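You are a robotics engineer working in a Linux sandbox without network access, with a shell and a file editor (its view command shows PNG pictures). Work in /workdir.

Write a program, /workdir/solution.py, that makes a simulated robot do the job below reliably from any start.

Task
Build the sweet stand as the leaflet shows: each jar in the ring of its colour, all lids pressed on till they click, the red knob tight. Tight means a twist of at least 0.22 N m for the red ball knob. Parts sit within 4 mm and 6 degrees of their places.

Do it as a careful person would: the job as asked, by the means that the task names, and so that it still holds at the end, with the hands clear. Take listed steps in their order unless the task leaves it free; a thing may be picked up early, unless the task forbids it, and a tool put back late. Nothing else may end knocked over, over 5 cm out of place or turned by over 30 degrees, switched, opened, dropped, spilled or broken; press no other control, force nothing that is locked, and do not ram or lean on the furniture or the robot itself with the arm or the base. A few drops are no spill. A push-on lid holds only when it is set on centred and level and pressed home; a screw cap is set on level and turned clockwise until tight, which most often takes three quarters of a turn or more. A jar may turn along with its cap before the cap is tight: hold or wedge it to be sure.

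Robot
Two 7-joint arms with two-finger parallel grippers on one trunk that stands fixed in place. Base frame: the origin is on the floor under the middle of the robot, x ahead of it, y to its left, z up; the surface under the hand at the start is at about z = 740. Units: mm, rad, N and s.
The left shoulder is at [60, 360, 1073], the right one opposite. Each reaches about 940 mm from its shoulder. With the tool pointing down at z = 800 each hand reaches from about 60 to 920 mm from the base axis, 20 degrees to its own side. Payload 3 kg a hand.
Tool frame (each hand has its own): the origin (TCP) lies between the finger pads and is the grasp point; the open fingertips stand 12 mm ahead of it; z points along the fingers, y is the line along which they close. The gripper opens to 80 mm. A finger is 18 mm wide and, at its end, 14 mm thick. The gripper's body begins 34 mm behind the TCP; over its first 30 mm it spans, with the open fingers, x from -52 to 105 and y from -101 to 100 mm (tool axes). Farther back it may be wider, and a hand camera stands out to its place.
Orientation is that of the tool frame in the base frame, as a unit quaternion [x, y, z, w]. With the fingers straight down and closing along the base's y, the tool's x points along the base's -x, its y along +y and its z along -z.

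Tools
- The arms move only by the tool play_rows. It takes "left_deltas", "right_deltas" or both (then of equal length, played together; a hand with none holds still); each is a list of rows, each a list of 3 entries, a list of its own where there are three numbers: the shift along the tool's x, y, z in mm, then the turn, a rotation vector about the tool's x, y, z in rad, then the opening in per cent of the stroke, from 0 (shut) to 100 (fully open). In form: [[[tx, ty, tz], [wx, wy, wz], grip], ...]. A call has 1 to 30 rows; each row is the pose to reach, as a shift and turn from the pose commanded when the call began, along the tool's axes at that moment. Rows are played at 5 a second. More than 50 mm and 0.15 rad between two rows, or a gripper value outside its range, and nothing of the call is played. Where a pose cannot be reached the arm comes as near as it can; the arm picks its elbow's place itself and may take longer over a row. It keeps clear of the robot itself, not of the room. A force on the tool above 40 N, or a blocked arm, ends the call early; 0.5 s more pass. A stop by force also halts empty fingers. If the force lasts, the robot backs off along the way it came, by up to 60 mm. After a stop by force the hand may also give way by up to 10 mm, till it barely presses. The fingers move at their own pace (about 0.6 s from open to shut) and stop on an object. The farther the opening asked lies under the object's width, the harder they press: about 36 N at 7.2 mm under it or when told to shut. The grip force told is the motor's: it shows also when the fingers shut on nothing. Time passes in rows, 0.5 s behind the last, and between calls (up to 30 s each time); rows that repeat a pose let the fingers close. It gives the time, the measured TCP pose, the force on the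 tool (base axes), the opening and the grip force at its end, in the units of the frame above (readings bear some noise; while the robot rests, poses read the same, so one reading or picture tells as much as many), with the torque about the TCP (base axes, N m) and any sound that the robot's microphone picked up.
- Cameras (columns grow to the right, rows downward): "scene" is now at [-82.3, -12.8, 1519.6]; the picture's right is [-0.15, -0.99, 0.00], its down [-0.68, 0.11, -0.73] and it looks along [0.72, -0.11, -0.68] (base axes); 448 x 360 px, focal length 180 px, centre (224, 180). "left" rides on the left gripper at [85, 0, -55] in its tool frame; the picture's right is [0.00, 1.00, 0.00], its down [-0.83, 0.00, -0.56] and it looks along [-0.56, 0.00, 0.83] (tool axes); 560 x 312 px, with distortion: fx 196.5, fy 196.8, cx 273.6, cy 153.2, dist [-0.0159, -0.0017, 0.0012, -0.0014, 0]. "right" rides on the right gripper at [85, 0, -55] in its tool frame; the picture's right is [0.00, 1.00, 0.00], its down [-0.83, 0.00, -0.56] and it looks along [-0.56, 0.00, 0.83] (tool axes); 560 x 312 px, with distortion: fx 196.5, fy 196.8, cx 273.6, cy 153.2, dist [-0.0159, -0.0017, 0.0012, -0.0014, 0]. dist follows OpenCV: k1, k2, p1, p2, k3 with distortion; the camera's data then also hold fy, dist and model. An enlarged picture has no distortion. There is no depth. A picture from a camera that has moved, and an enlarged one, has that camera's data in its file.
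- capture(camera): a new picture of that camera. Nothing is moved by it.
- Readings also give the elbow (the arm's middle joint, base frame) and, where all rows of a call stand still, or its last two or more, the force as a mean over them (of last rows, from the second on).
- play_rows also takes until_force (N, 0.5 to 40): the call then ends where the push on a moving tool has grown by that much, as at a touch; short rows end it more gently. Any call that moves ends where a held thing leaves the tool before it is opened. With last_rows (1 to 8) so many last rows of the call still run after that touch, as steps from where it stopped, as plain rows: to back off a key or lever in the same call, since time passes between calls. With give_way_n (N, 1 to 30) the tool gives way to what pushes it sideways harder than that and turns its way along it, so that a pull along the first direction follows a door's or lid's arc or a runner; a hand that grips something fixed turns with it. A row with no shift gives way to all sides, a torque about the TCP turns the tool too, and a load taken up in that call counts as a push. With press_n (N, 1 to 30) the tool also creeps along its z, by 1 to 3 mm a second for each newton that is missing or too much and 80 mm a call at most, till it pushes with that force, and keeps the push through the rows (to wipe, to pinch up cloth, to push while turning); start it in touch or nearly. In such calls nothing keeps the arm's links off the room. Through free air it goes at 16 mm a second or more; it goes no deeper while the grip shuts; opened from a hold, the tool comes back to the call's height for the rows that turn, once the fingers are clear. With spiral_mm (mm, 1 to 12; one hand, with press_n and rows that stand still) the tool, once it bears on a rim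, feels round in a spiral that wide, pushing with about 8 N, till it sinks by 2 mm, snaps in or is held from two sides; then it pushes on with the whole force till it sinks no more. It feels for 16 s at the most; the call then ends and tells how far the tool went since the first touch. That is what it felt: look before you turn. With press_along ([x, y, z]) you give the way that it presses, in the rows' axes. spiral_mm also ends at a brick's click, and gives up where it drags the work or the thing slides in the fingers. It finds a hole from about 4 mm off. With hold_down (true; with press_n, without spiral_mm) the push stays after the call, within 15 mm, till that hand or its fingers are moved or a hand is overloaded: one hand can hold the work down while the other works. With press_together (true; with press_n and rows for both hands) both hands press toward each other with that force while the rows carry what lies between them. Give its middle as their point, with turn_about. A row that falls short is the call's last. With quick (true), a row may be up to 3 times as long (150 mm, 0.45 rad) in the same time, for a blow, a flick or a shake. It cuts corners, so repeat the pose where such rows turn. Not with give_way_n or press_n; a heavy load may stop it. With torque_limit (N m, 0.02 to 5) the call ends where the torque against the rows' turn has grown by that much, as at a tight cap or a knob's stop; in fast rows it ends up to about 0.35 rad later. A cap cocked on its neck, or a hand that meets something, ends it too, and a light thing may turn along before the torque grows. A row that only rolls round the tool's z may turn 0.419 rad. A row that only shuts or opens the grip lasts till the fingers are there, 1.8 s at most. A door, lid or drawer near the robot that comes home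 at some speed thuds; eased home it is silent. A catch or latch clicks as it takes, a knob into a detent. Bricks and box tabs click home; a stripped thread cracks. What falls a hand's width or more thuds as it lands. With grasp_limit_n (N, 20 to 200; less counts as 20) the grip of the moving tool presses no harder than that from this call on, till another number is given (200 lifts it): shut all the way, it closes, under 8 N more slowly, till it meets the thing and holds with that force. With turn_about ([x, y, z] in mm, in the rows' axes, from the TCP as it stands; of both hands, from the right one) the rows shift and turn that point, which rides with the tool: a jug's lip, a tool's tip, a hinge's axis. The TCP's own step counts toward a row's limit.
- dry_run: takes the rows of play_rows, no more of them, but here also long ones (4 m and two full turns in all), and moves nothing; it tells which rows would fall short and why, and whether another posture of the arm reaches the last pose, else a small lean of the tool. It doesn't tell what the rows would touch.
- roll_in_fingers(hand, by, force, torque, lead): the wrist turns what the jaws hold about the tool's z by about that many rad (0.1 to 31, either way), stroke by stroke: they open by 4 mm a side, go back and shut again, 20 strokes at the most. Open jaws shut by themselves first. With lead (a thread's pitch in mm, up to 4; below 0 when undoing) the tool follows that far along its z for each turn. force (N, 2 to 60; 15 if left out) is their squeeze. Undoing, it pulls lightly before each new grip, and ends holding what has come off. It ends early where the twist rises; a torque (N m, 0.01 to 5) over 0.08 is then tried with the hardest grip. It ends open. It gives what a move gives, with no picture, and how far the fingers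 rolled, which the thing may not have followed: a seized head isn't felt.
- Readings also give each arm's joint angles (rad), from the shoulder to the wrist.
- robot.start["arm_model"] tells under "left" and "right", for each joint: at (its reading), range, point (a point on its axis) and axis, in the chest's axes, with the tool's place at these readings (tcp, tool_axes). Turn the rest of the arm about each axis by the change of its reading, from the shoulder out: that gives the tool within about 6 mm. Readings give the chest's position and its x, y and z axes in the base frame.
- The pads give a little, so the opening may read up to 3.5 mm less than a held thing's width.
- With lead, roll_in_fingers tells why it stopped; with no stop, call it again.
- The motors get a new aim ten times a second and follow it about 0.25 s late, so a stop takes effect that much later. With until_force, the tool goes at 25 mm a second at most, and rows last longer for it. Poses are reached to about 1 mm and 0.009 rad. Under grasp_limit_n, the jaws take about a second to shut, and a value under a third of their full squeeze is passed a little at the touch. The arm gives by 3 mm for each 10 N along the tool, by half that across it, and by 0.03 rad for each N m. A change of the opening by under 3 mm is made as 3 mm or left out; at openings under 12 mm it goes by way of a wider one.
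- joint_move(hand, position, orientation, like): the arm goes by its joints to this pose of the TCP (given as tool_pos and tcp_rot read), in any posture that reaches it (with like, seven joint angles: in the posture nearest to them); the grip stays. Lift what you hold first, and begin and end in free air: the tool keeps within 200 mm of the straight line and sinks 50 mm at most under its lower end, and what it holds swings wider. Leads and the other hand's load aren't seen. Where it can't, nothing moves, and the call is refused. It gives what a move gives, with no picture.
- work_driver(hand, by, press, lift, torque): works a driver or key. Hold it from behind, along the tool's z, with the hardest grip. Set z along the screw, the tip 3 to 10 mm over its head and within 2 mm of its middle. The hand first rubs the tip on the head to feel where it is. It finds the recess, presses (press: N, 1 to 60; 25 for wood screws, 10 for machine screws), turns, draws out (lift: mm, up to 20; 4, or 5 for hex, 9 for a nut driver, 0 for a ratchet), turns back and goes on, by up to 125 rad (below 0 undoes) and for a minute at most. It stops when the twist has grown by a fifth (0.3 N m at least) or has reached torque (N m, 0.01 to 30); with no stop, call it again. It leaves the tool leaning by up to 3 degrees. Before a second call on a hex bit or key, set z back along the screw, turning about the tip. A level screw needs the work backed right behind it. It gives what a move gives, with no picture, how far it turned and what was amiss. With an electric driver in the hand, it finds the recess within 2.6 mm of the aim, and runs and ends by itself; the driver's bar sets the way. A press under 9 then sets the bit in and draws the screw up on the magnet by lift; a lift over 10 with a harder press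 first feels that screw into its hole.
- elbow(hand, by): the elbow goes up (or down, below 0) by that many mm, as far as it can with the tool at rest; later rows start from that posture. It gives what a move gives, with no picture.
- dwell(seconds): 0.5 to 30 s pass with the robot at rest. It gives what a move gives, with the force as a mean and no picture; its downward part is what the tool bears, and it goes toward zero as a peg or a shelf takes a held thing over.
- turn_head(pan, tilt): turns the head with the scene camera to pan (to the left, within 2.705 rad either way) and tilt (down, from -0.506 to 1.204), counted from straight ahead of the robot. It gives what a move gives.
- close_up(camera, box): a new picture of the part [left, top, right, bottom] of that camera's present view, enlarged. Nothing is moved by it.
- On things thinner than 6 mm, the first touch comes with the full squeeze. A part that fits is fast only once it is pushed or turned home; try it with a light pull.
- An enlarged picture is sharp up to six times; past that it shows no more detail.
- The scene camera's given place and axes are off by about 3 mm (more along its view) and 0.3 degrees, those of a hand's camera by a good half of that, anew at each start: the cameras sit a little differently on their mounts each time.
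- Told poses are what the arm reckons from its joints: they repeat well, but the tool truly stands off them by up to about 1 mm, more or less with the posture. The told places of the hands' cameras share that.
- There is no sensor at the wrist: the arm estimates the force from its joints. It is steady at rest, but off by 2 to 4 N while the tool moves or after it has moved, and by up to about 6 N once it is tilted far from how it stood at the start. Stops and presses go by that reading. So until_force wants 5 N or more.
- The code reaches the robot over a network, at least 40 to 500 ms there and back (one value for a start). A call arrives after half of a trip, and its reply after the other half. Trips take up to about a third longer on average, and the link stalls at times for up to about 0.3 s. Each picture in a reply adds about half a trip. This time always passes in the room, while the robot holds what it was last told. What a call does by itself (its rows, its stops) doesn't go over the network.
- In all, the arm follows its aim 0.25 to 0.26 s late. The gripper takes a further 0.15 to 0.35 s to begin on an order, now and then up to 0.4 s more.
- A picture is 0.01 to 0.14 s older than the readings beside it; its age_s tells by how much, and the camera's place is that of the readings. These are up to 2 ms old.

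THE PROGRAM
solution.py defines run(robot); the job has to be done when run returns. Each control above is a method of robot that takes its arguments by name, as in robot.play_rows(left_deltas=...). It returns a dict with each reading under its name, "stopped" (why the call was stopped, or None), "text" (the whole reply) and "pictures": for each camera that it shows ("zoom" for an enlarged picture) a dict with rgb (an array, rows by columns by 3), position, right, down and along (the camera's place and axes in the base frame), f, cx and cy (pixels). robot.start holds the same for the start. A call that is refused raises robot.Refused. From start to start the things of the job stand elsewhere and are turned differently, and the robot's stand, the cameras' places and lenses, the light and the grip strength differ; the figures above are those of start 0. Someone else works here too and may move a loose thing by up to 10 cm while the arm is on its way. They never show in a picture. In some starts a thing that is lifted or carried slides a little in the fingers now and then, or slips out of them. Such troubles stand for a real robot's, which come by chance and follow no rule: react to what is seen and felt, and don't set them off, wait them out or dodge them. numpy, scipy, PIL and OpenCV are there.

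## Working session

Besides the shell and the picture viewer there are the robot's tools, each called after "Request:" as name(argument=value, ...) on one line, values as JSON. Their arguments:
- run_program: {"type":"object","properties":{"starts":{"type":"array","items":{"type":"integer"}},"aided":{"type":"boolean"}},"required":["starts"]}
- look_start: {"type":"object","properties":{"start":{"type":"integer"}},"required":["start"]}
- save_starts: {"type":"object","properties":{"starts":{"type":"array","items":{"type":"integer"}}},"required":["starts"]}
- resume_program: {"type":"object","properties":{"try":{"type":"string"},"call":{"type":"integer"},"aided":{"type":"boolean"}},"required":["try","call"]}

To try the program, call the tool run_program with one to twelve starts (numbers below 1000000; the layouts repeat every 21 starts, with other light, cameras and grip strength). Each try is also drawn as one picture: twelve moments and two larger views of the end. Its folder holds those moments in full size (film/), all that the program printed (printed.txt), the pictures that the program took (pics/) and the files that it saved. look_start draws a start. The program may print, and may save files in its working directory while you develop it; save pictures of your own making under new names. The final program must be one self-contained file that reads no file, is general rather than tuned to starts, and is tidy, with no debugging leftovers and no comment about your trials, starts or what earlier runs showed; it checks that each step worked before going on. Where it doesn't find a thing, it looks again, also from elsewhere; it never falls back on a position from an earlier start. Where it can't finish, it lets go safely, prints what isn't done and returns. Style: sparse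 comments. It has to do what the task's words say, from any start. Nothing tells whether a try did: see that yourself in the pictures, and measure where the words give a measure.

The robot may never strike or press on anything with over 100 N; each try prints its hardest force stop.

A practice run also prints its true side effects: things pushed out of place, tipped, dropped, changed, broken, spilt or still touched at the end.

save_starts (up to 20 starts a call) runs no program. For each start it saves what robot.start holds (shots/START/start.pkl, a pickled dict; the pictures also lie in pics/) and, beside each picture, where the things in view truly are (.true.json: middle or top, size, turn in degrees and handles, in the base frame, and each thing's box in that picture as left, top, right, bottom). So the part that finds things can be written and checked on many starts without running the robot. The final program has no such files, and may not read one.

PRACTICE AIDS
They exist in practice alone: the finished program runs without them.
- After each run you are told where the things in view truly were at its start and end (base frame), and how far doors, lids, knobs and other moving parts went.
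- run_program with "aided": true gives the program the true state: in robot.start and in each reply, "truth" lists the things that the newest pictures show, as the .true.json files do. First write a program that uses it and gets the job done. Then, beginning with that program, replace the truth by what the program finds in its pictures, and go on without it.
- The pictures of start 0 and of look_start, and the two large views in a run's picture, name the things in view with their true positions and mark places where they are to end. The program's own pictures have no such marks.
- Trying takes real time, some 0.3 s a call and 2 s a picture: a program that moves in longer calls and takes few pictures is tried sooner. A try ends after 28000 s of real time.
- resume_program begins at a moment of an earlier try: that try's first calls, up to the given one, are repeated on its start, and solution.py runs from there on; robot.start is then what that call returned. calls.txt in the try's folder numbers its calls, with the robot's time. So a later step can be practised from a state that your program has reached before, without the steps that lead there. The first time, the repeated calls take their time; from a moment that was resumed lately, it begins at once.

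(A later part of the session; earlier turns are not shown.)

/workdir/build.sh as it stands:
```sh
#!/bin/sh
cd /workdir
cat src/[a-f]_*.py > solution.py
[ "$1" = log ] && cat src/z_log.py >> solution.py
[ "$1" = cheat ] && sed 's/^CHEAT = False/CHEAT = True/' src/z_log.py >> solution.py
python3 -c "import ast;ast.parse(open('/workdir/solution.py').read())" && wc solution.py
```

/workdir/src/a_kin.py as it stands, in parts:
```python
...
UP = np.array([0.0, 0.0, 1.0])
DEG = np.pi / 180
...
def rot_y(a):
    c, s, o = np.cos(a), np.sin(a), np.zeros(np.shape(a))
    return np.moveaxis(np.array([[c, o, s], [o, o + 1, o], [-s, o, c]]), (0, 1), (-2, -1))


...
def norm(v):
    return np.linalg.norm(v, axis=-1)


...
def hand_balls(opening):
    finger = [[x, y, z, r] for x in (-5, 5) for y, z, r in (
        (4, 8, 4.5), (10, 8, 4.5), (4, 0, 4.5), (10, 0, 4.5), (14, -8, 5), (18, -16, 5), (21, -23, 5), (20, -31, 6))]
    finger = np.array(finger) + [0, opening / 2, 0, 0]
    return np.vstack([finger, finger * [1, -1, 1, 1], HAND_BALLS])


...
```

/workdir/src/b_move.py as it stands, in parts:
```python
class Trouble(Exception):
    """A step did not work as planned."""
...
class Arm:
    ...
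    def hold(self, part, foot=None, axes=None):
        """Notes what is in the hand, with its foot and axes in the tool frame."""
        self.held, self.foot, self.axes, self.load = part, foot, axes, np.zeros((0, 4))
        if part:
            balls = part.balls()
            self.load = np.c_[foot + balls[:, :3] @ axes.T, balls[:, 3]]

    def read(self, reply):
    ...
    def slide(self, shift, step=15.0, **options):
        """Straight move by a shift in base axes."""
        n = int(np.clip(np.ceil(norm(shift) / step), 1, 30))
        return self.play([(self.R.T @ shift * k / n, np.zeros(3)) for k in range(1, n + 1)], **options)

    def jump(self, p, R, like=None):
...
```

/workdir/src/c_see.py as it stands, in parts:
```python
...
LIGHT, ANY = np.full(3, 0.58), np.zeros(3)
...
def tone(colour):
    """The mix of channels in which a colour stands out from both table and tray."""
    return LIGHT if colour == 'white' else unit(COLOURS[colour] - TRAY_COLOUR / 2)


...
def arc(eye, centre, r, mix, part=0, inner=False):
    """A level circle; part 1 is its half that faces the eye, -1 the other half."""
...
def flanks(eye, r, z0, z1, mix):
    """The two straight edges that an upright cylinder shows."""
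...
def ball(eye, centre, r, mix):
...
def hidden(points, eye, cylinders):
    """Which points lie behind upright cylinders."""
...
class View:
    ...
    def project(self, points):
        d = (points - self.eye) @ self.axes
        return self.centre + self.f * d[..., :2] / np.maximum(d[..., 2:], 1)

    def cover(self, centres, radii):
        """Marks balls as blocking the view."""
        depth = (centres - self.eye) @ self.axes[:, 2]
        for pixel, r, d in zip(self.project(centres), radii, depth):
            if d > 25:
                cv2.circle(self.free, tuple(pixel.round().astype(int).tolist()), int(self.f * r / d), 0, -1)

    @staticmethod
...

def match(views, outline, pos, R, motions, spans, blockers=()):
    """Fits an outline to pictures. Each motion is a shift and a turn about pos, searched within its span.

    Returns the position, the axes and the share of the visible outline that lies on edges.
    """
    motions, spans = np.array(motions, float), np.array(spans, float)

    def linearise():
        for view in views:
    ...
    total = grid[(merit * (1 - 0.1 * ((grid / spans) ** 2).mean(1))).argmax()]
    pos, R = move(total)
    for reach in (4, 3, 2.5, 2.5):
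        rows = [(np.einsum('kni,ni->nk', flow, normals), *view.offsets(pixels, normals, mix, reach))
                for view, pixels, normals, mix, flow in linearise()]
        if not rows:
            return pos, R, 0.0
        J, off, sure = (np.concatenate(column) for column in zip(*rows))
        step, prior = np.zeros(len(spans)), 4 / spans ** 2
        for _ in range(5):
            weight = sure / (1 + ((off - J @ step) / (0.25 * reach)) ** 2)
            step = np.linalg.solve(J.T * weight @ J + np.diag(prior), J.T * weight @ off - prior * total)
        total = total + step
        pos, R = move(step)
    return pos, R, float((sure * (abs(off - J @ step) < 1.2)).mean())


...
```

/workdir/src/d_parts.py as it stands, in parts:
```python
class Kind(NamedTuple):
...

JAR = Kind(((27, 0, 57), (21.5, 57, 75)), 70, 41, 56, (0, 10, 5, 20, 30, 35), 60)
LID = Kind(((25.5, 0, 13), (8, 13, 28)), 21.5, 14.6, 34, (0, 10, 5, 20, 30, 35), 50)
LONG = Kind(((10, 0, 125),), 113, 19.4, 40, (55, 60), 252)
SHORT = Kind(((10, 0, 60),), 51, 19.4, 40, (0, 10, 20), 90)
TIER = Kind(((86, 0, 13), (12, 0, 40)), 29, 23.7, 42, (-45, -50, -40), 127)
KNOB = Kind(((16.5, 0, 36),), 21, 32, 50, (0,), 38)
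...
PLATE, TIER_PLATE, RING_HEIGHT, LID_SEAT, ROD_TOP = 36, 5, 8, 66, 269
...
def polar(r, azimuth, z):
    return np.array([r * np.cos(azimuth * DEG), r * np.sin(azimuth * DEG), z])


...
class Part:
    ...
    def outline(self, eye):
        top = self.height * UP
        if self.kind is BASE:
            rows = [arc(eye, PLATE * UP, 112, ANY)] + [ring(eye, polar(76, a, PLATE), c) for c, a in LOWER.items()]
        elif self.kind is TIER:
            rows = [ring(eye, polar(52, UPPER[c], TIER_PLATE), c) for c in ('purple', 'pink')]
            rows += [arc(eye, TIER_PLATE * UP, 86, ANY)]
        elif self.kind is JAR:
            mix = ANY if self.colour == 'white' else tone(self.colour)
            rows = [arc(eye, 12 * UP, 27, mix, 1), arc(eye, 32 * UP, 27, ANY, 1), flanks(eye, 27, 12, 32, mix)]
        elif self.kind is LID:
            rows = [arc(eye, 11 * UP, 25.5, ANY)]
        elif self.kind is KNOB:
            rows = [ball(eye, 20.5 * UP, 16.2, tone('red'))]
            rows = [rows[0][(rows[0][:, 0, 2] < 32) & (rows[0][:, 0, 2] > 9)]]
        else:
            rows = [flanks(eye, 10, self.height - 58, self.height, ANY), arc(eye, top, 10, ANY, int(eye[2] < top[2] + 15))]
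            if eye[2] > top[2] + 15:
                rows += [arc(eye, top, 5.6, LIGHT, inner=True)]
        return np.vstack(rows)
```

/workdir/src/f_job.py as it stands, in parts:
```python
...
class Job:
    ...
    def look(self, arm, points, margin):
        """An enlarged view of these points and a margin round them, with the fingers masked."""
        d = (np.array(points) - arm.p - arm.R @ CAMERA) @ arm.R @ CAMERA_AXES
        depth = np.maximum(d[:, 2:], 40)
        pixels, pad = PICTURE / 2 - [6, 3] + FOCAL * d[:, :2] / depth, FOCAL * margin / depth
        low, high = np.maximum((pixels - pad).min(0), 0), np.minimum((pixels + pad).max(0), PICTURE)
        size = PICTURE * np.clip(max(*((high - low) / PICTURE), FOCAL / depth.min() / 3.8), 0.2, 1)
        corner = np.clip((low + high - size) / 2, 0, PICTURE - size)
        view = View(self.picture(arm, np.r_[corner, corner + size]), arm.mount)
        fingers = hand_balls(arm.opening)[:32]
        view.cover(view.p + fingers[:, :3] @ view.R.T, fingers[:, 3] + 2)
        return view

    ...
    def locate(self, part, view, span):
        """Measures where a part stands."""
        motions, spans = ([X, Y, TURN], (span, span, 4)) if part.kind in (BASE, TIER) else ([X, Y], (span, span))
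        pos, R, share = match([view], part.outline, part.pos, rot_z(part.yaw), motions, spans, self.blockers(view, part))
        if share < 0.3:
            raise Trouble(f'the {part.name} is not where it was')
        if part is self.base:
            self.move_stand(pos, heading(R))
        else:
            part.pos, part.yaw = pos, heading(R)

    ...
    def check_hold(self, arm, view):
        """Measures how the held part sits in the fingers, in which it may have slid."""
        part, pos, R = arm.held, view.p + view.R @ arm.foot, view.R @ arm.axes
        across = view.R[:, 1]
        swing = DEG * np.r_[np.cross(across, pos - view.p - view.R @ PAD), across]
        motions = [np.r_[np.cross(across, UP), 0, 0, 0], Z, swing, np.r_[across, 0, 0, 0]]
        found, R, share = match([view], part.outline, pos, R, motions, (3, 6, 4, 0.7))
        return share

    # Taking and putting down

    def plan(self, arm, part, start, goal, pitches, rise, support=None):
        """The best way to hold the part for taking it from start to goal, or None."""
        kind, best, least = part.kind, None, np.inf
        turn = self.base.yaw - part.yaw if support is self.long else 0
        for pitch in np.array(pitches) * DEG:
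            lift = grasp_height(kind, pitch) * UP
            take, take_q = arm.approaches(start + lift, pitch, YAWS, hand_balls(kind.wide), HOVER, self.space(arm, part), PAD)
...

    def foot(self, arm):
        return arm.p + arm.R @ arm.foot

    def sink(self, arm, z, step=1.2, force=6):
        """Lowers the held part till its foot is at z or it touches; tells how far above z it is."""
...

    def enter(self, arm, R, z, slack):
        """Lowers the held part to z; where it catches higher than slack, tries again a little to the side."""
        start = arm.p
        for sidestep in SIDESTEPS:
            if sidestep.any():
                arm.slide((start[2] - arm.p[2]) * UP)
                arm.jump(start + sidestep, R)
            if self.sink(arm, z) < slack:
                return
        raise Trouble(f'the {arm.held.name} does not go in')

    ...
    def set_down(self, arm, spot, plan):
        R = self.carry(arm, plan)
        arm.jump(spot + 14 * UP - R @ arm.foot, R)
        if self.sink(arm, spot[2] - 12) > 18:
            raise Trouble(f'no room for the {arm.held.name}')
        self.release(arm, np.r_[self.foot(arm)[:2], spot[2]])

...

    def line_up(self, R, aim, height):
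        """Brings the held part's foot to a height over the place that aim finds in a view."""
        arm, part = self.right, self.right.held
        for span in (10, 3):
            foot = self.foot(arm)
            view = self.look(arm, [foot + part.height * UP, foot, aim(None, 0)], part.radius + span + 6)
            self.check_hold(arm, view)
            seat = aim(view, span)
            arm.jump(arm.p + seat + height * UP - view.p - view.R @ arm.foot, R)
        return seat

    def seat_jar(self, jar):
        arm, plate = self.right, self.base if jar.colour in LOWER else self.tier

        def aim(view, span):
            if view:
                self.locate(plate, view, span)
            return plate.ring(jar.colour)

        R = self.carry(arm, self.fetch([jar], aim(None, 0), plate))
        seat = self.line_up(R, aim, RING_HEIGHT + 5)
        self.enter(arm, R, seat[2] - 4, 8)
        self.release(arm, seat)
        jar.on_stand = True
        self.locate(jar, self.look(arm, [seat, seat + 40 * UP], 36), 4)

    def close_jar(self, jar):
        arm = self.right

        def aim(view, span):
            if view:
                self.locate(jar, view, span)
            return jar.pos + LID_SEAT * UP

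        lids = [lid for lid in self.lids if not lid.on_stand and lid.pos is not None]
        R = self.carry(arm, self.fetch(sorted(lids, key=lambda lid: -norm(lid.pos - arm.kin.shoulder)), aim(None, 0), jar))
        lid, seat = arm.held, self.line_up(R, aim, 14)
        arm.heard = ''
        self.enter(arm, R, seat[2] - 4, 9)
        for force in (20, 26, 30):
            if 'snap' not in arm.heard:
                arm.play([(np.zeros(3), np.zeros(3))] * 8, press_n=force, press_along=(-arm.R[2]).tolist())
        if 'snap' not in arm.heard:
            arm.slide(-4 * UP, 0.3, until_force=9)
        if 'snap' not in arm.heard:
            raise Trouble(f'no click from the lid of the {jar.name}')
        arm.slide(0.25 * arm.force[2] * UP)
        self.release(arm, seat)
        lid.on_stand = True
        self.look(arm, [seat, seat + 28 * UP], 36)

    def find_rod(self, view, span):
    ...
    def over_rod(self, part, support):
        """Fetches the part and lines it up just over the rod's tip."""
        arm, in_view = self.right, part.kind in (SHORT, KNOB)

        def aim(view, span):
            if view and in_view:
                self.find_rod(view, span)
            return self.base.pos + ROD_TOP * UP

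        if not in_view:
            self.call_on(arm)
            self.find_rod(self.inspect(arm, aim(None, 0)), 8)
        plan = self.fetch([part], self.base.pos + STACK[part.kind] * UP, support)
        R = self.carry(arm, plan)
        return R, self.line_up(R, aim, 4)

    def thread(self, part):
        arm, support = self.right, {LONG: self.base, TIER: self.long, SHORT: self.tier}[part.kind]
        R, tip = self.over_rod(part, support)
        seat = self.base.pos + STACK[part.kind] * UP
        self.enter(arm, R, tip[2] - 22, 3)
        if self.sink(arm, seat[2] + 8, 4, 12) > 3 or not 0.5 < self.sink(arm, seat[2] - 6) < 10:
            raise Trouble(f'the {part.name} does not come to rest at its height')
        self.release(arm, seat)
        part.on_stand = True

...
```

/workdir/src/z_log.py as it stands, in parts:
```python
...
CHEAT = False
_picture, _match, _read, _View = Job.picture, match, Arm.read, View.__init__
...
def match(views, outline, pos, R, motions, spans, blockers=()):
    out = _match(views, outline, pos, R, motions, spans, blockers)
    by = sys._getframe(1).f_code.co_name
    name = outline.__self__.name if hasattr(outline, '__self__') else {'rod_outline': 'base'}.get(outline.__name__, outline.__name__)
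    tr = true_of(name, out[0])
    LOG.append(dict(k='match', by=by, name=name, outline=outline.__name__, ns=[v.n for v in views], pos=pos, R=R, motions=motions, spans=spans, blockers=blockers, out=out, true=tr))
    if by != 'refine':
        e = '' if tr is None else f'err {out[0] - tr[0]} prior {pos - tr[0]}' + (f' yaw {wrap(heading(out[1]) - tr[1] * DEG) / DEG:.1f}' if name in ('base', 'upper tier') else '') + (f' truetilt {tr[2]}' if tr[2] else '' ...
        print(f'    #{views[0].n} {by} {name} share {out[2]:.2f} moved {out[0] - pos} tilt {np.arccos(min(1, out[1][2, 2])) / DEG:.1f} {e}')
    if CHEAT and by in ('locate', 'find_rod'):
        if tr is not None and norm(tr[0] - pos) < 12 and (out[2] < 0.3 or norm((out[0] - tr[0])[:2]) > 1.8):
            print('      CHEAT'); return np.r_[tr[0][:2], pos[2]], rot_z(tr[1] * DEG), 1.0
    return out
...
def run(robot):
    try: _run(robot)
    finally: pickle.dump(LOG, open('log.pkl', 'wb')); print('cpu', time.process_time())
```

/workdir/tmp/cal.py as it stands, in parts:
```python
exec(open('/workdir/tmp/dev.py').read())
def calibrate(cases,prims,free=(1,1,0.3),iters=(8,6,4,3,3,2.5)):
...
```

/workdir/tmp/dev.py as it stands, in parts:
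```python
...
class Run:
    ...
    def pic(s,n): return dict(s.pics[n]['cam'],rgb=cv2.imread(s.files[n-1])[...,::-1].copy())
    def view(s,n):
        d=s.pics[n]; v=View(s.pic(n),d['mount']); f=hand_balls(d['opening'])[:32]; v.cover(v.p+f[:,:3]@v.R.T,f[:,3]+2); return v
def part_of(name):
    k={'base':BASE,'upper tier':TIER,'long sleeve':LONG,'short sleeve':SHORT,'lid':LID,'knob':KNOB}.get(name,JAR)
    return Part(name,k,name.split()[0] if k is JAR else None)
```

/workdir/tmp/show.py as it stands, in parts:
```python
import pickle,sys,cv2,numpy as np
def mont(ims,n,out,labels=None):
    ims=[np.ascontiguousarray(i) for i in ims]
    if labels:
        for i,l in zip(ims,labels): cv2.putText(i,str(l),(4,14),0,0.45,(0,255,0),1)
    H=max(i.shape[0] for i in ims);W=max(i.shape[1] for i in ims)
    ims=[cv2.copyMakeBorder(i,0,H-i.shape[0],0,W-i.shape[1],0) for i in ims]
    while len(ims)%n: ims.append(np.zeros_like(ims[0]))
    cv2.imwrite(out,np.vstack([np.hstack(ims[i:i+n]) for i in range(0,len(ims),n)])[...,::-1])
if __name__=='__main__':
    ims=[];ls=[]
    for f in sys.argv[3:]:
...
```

View /workdir/tmp/m.png

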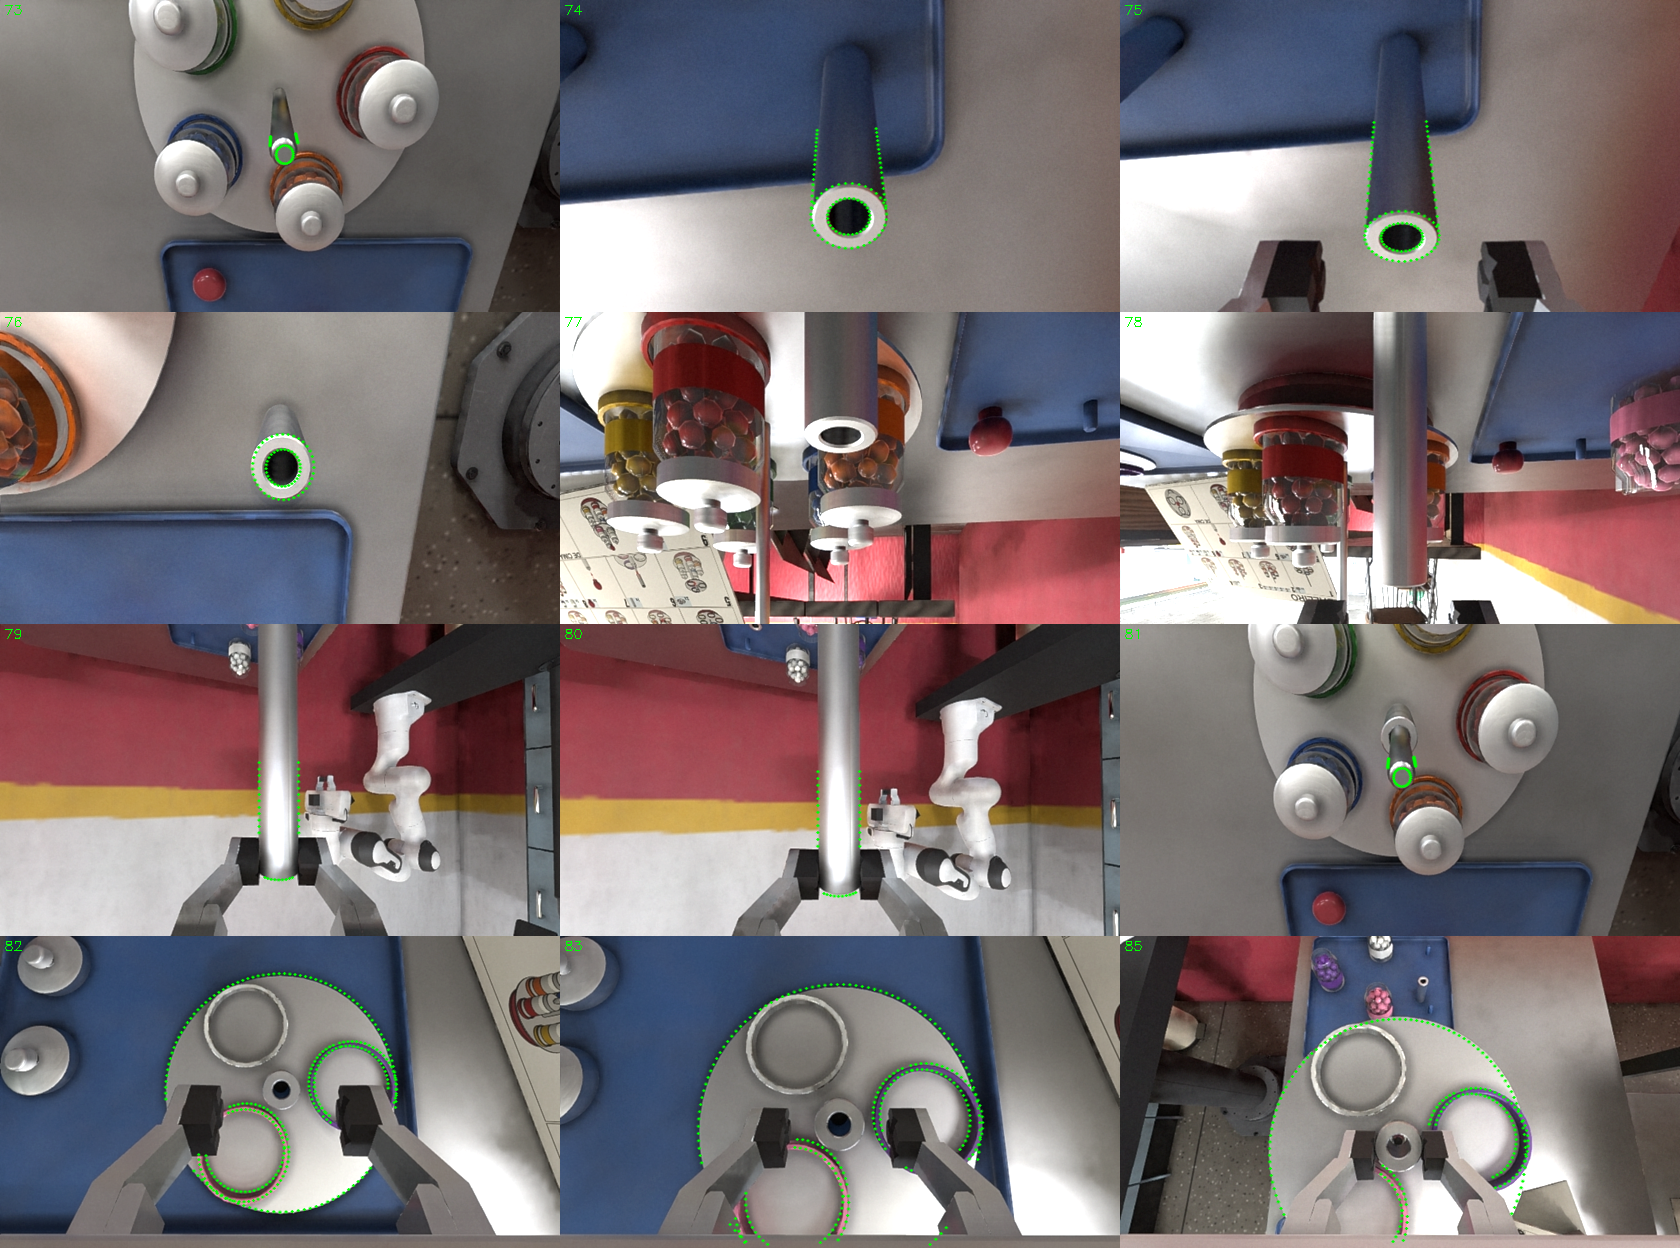

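```bash
cd /workdir && python3 - <<'E'
s=open('src/d_parts.py').read()
a=s.index("        elif self.kind is JAR:")
s=s[:a]+'''        elif self.kind is JAR:
            mix = ANY if self.colour == 'white' else tone(self.colour)
            rows = [arc(eye, 16.5 * UP, 26.8, mix, 1), arc(eye, 36.4 * UP, 26.8, ANY, 1), arc(eye, 3.6 * UP, 26.8, ANY, 1),
                    flanks(eye, 26.8, 8, 55, ANY), arc(eye, 74.6 * UP, 20.6, ANY, -1)]
        elif self.kind is LID:
            rim = arc(eye, 10.7 * UP, 25.1, ANY, int(eye[2] < 30))
            rows = [rim[~hidden(rim[:, 0], eye, [(0, 0, 8.5, 11, 28)])], arc(eye, 0.2 * UP, 25, ANY, 1),
                    flanks(eye, 25, 0, 11, ANY), arc(eye, 27.3 * UP, 7.2, ANY, -1 if eye[2] > 40 else 1)]
        elif self.kind is KNOB:
            rows = [ball(eye, 20.5 * UP, 16.2, tone('red'))]
            rows = [rows[0][(rows[0][:, 0, 2] < 32) & (rows[0][:, 0, 2] > 9)]]
        else:
            rows = [flanks(eye, 10, 0, self.height, ANY), arc(eye, top, 9.9, ANY, int(eye[2] < top[2] + 15))]
            if eye[2] > top[2] + 15:
                rows += [arc(eye, top, 5.4, LIGHT, inner=True)]
        return np.vstack(rows)
'''
s=s.replace("rows += [arc(eye, TIER_PLATE * UP, 86, ANY)]","rows += [arc(eye, TIER_PLATE * UP, 86, ANY), arc(eye, top, 12, ANY)]")
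s=s.replace("SHORT = Kind(((10, 0, 60),), 51,","SHORT = Kind(((10, 0, 60),), 46,").replace("(12, 0, 40)), 29,","(12, 0, 40)), 25,")
s=s.replace("(0, 10, 5, 20, 30, 35), 60)","(0, 10, 5, 20, 30, 35), 60)").replace("(55, 60), 252)","(55, 60), 256)").replace("(-45, -50, -40), 127)","(-45, -50, -40), 132)")
open('src/d_parts.py','w').write(s)

s=open('src/c_see.py').read()
s=s.replace('''    def cover(self, centres, radii):
        """Marks balls as blocking the view."""
        depth = (centres - self.eye) @ self.axes[:, 2]
        for pixel, r, d in zip(self.project(centres), radii, depth):
            if d > 25:
                cv2.circle(self.free, tuple(pixel.round().astype(int).tolist()), int(self.f * r / d), 0, -1)
''','''    def cover_hand(self, opening):
        """Marks where the fingers and the gripper's body block the view."""
        sections = [(9.5, -1.5, 14, 13), (9.5, -1.5, 14, -6), (11, 5, 25, -16), (15, 8, 30, -34)]
        solids = [[(x, side * (opening / 2 + y), z) for width, inner, outer, z in pair for x in (-width, width) for y in (inner, outer)]
                  for pair in zip(sections, sections[1:]) for side in (1, -1)]
        solids += [[(x, y, z) for x in (-21, 21) for y in (-104, 104) for z in (-33, -60)]]
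        for corners in solids:
            pixels = self.project(self.p + np.array(corners) @ self.R.T).round().astype(np.int32)
            cv2.fillConvexPoly(self.free, cv2.convexHull(pixels), 0)
''')
s=s.replace("def match(views, outline, pos, R, motions, spans, blockers=()):","def match(views, outline, pos, R, motions, spans, blockers=(), stiffness=4.0):")
s=s.replace("np.zeros(len(spans)), 4 / spans ** 2","np.zeros(len(spans)), stiffness / spans ** 2")
open('src/c_see.py','w').write(s)
s=open('tmp/dev.py').read()
s=s.replace("f=hand_balls(d['opening'])[:32]; v.cover(v.p+f[:,:3]@v.R.T,f[:,3]+2); return v","v.cover_hand(d['opening']); return v")
open('tmp/dev.py','w').write(s)
E
cat > tmp/re.py <<'E'
E
rm tmp/re.py
cat > tmp/rep.py <<'E'
exec(open('/workdir/tmp/dev.py').read())
import collections
pat=sys.argv[1]; stiff=float(sys.argv[2]); S=collections.defaultdict(list); rng=np.random.default_rng(0)
for n in sys.argv[3:]:
    r=Run(n)
    for m in r.matches:
        if not any(p in m['by']+' '+m['name'] for p in pat.split(',')) or not m['true'] or norm(m['true'][0]-m['pos'])>12: continue
        v=r.view(m['ns'][0]); o=part_of(m['name']).outline if m['outline']=='outline' else globals()[m['outline']]
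        pos,R,sh=match([v],o,m['pos'],m['R'],m['motions'],m['spans'],m['blockers'],stiff if m['by']=='check_hold' else 4)
        a=rng.uniform(0,6.28); bad=match([v],o,m['pos']+polar(rng.uniform(18,40),a/DEG,0),m['R'],m['motions'],m['spans'],m['blockers'])[2]
        e=pos-m['true'][0]; fw=np.cross(v.R[:,1],UP); e=np.array([e@fw,e@v.R[:,1],e[2]])
        by=[b for b in r.pics[m['ns'][0]]['by'] if b in('take','line_up','seat_jar','close_jar')][-1:] 
        key=(m['by'],m['name'].split()[-1] if 'sleeve' not in m['name'] else m['name'],*by); tilt=np.arccos(min(1,R[2,2]))/DEG
        S[key].append([*e,sh,bad,tilt])
        if norm(e[:2])>1.8 or sh<.45 or abs(e[2])>2.5: print(n,m['ns'],key,m['name'],e,round(sh,2),round(tilt,1))
for k,v in S.items():
    v=np.array(v); print(k,len(v),'mean',v[:,:3].mean(0),'sd',v[:,:3].std(0),'share min/med %.2f %.2f'%(v[:,3].min(),np.median(v[:,3])),'bad med/max %.2f %.2f'%(np.median(v[:,4]),v[:,4].max()),'tilt %.1f'%v[:,5].max())
E
export OPENBLAS_NUM_THREADS=1; time python3 tmp/rep.py ' ' 100 011_start0
python3 - <<'E'
exec(open('/workdir/tmp/dev.py').read())
r=Run('011_start0'); ims=[]
for n in (83,36,55,79):
    v=r.view(n); im=r.pic(n)['rgb']; c,_=cv2.findContours((v.free<.5).astype(np.uint8),1,1); ims.append(cv2.drawContours(im,c,-1,(0,255,0)))
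mont(ims,2,'/workdir/tmp/m.png')
E
```

```text
011_start0 [84] ('check_hold', 'tier', 'line_up') upper tier [1.46 0.4  8.06] 0.39 0.7
011_start0 [85] ('check_hold', 'tier', 'line_up') upper tier [1.2  0.51 5.38] 0.44 0.0
('locate', 'jar', 'take') 11 mean [-0.25 -0.66  0.  ] sd [0.58 0.2  0.  ] share min/med 0.78 0.87 bad med/max 0.20 0.35 tilt 0.0
('check_hold', 'jar', 'line_up') 10 mean [ 0.25 -0.23  0.01] sd [0.44 0.74 0.33] share min/med 0.64 0.73 bad med/max 0.21 0.32 tilt 0.9
('locate', 'base', 'line_up') 10 mean [ 1.11 -0.16  0.  ] sd [0.26 0.36 0.  ] share min/med 0.57 0.73 bad med/max 0.08 0.25 tilt 0.0
('locate', 'jar', 'seat_jar') 5 mean [ 0.19 -0.08  0.  ] sd [0.54 0.35 0.  ] share min/med 0.73 0.82 bad med/max 0.17 0.28 tilt 0.0
('locate', 'lid', 'take') 6 mean [ 0.28 -0.18  0.  ] sd [0.63 0.24 0.  ] share min/med 0.75 0.79 bad med/max 0.17 0.19 tilt 0.0
('check_hold', 'lid', 'line_up') 6 mean [ 0.38 -0.22 -0.23] sd [0.3  0.49 0.38] share min/med 0.88 0.90 bad med/max 0.34 0.42 tilt 0.4
('locate', 'jar', 'line_up') 10 mean [ 0.32 -0.43  0.  ] sd [0.4  0.38 0.  ] share min/med 0.66 0.73 bad med/max 0.26 0.69 tilt 0.0
('find_rod', 'base') 2 mean [ 0.46 -0.24  0.  ] sd [0.11 0.07 0.  ] share min/med 0.80 0.84 bad med/max 0.27 0.31 tilt 0.0
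('locate', 'long sleeve', 'take') 3 mean [-0.   -0.19  0.  ] sd [0.15 0.36 0.  ] share min/med 0.87 0.88 bad med/max 0.23 0.26 tilt 0.0
('check_hold', 'long sleeve', 'line_up') 2 mean [-0.53  0.   -0.5 ] sd [0.08 0.2  0.41] share min/med 0.91 0.91 bad med/max 0.28 0.51 tilt 0.0
('locate', 'tier', 'take') 2 mean [ 1.52 -0.23  0.  ] sd [0.01 0.08 0.  ] share min/med 0.73 0.79 bad med/max 0.09 0.09 tilt 0.0
('check_hold', 'tier', 'line_up') 2 mean [1.33 0.45 6.72] sd [0.13 0.06 1.34] share min/med 0.39 0.41 bad med/max 0.09 0.09 tilt 0.7
real	0m6.149s
user	0m5.649s
sys	0m0.426s
```

View /workdir/tmp/m.png

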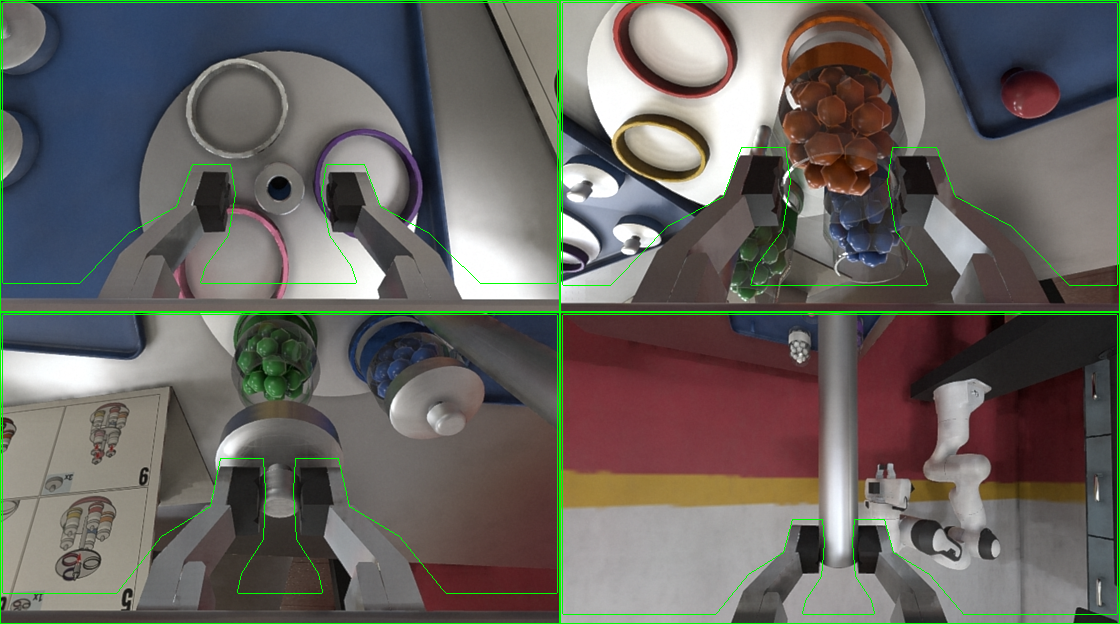

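```bash
cd /workdir && python3 - <<'E'
s=open('src/f_job.py').read()
s=s.replace("""        fingers = hand_balls(arm.opening)[:32]
        view.cover(view.p + fingers[:, :3] @ view.R.T, fingers[:, 3] + 2)
""","""        view.cover_hand(arm.opening)
""")
a=s.index("        found, R, share = match([view], part.outline, pos, R, motions, (3, 6, 4, 0.7))"); b=s.index("    # Taking and putting down")
s=s[:a]+"""        fits = []
        for slid in (0, 4, 8, 12):
            fits.append(match([view], part.outline, pos - slid * UP, R, motions, (3, 3, 2 + slid / 3, 0.7), stiffness=60))
            if fits[0][2] > 0.7:
                break
        pos, R, share = max(fits, key=lambda fit: fit[2])
        if share > 0.5:
            arm.hold(part, view.R.T @ (pos - view.p), view.R.T @ R)

"""+s[b:]
s=s.replace("""        if share < 0.3:
            raise Trouble(f'the {part.name} is not where it was')""","""        if share < 0.45:
            raise Trouble(f'the {part.name} is not where it was')""")
s=s.replace("""        if share < 0.3:
            raise Trouble('the rod""","""        if share < 0.45:
            raise Trouble('the rod""")
s=s.replace("""            if self.sink(arm, z) < slack:
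                return
        raise""","""            if self.sink(arm, z) < slack or self.height_over(arm, z) < slack:
                return
        raise""")
s=s.replace("""    def enter(self, arm, R, z, slack):""","""    def height_over(self, arm, z):
        foot = self.foot(arm)
        self.check_hold(arm, self.look(arm, [foot, foot + arm.held.height * UP], arm.held.radius + 12))
        return self.foot(arm)[2] - z

    def enter(self, arm, R, z, slack):""")
s=s.replace("""                arm.slide((start[2] - arm.p[2]) * UP)
                arm.jump(start + sidestep, R)""","""                arm.slide((start[2] - self.foot(arm)[2]) * UP)
                arm.jump(start + sidestep - R @ arm.foot, R)""").replace("""        start = arm.p
        for sidestep""","""        start = self.foot(arm)
        for sidestep""")
s=s.replace("""        arm.jump(spot + 14 * UP - R @ arm.foot, R)
        if self.sink(arm, spot[2] - 12) > 18:""","""        self.height_over(arm, spot[2])
        R = self.levelled(arm, R)
        arm.jump(spot + 14 * UP - R @ arm.foot, R)
        if self.sink(arm, spot[2] - 12) > 18 and self.height_over(arm, spot[2]) > 6:""")
s=s.replace("""    def foot(self, arm):""","""    def levelled(self, arm, R):
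        \"\"\"These tool axes, pitched so that the held part stands upright.\"\"\"
        lean = np.cross(R @ arm.axes[:, 2], UP) @ R[:, 1]
        return R @ rot_y(lean) if abs(lean) > 1.2 * DEG else R

    def foot(self, arm):""")
s=s.replace("""    def line_up(self, R, aim, height):""","""    def line_up(self, R, aim, height, depth=0):""")
s=s.replace("""            view = self.look(arm, [foot + part.height * UP, foot, aim(None, 0)], part.radius + span + 6)
            self.check_hold(arm, view)
            seat = aim(view, span)
            arm.jump(arm.p + seat + height * UP - view.p - view.R @ arm.foot, R)
        return seat
""","""            view = self.look(arm, [foot + part.height * UP, foot, aim(None, 0) - depth * UP], part.radius + span + 6)
            self.check_hold(arm, view)
            seat, R = aim(view, span), self.levelled(arm, R)
            arm.jump(arm.p + seat + height * UP - view.p - R @ arm.R.T @ view.R @ arm.foot, R)
        return R, seat
""")
s=s.replace("seat = self.line_up(R, aim, RING_HEIGHT + 5)","R, seat = self.line_up(R, aim, RING_HEIGHT + 6)")
s=s.replace("lid, seat = arm.held, self.line_up(R, aim, 14)","lid, (R, seat) = arm.held, self.line_up(R, aim, 15, LID_SEAT - 15)")
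s=s.replace("return R, self.line_up(R, aim, 4)","return self.line_up(R, aim, 6, 25 * in_view)")
s=s.replace("""        if self.sink(arm, seat[2] + 8, 4, 12) > 3 or not 0.5 < self.sink(arm, seat[2] - 6) < 10:
            raise""","""        self.sink(arm, seat[2] + 12, 4, 12)
        if self.sink(arm, seat[2] - 8) < 1.5 or abs(self.height_over(arm, seat[2])) > 4.5:
            raise""")
s=s.replace("""        self.look(arm, [seat, seat + 28 * UP], 36)
""","""        self.locate(lid, self.look(arm, [seat, seat + 28 * UP], 36), 4)
""")
open('src/f_job.py','w').write(s)
s=open('src/z_log.py').read()
s=s.replace("def match(views, outline, pos, R, motions, spans, blockers=()):\n    out = _match(views, outline, pos, R, motions, spans, blockers)","def match(views, outline, pos, R, motions, spans, blockers=(), **k):\n    out = _match(views, outline, pos, R, motions, spans, blockers, **k)")
s=s.replace("np.arccos(min(1, out[1][2, 2]))","np.arccos(np.clip(out[1][2, 2], -1, 1))").replace("out[2] < 0.3 or norm((out[0] - tr[0])[:2]) > 1.8","out[2] < 0.45 or norm((out[0] - tr[0])[:2]) > 2.5")
s=s.replace("""    if CHEAT and by in""","""    if CHEAT and name == 'knob' and by == 'locate' and 0.2 < out[2] < 0.45: return out[0], out[1], 1.0
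    if CHEAT and by in""")
s=s.replace("print('cpu', time.process_time())","print('cpu', time.process_time(), '\\n' + '.' * 1500)")
open('src/z_log.py','w').write(s)
E
./build.sh cheat
```

```text
 1257  7852 60892 solution.py
```

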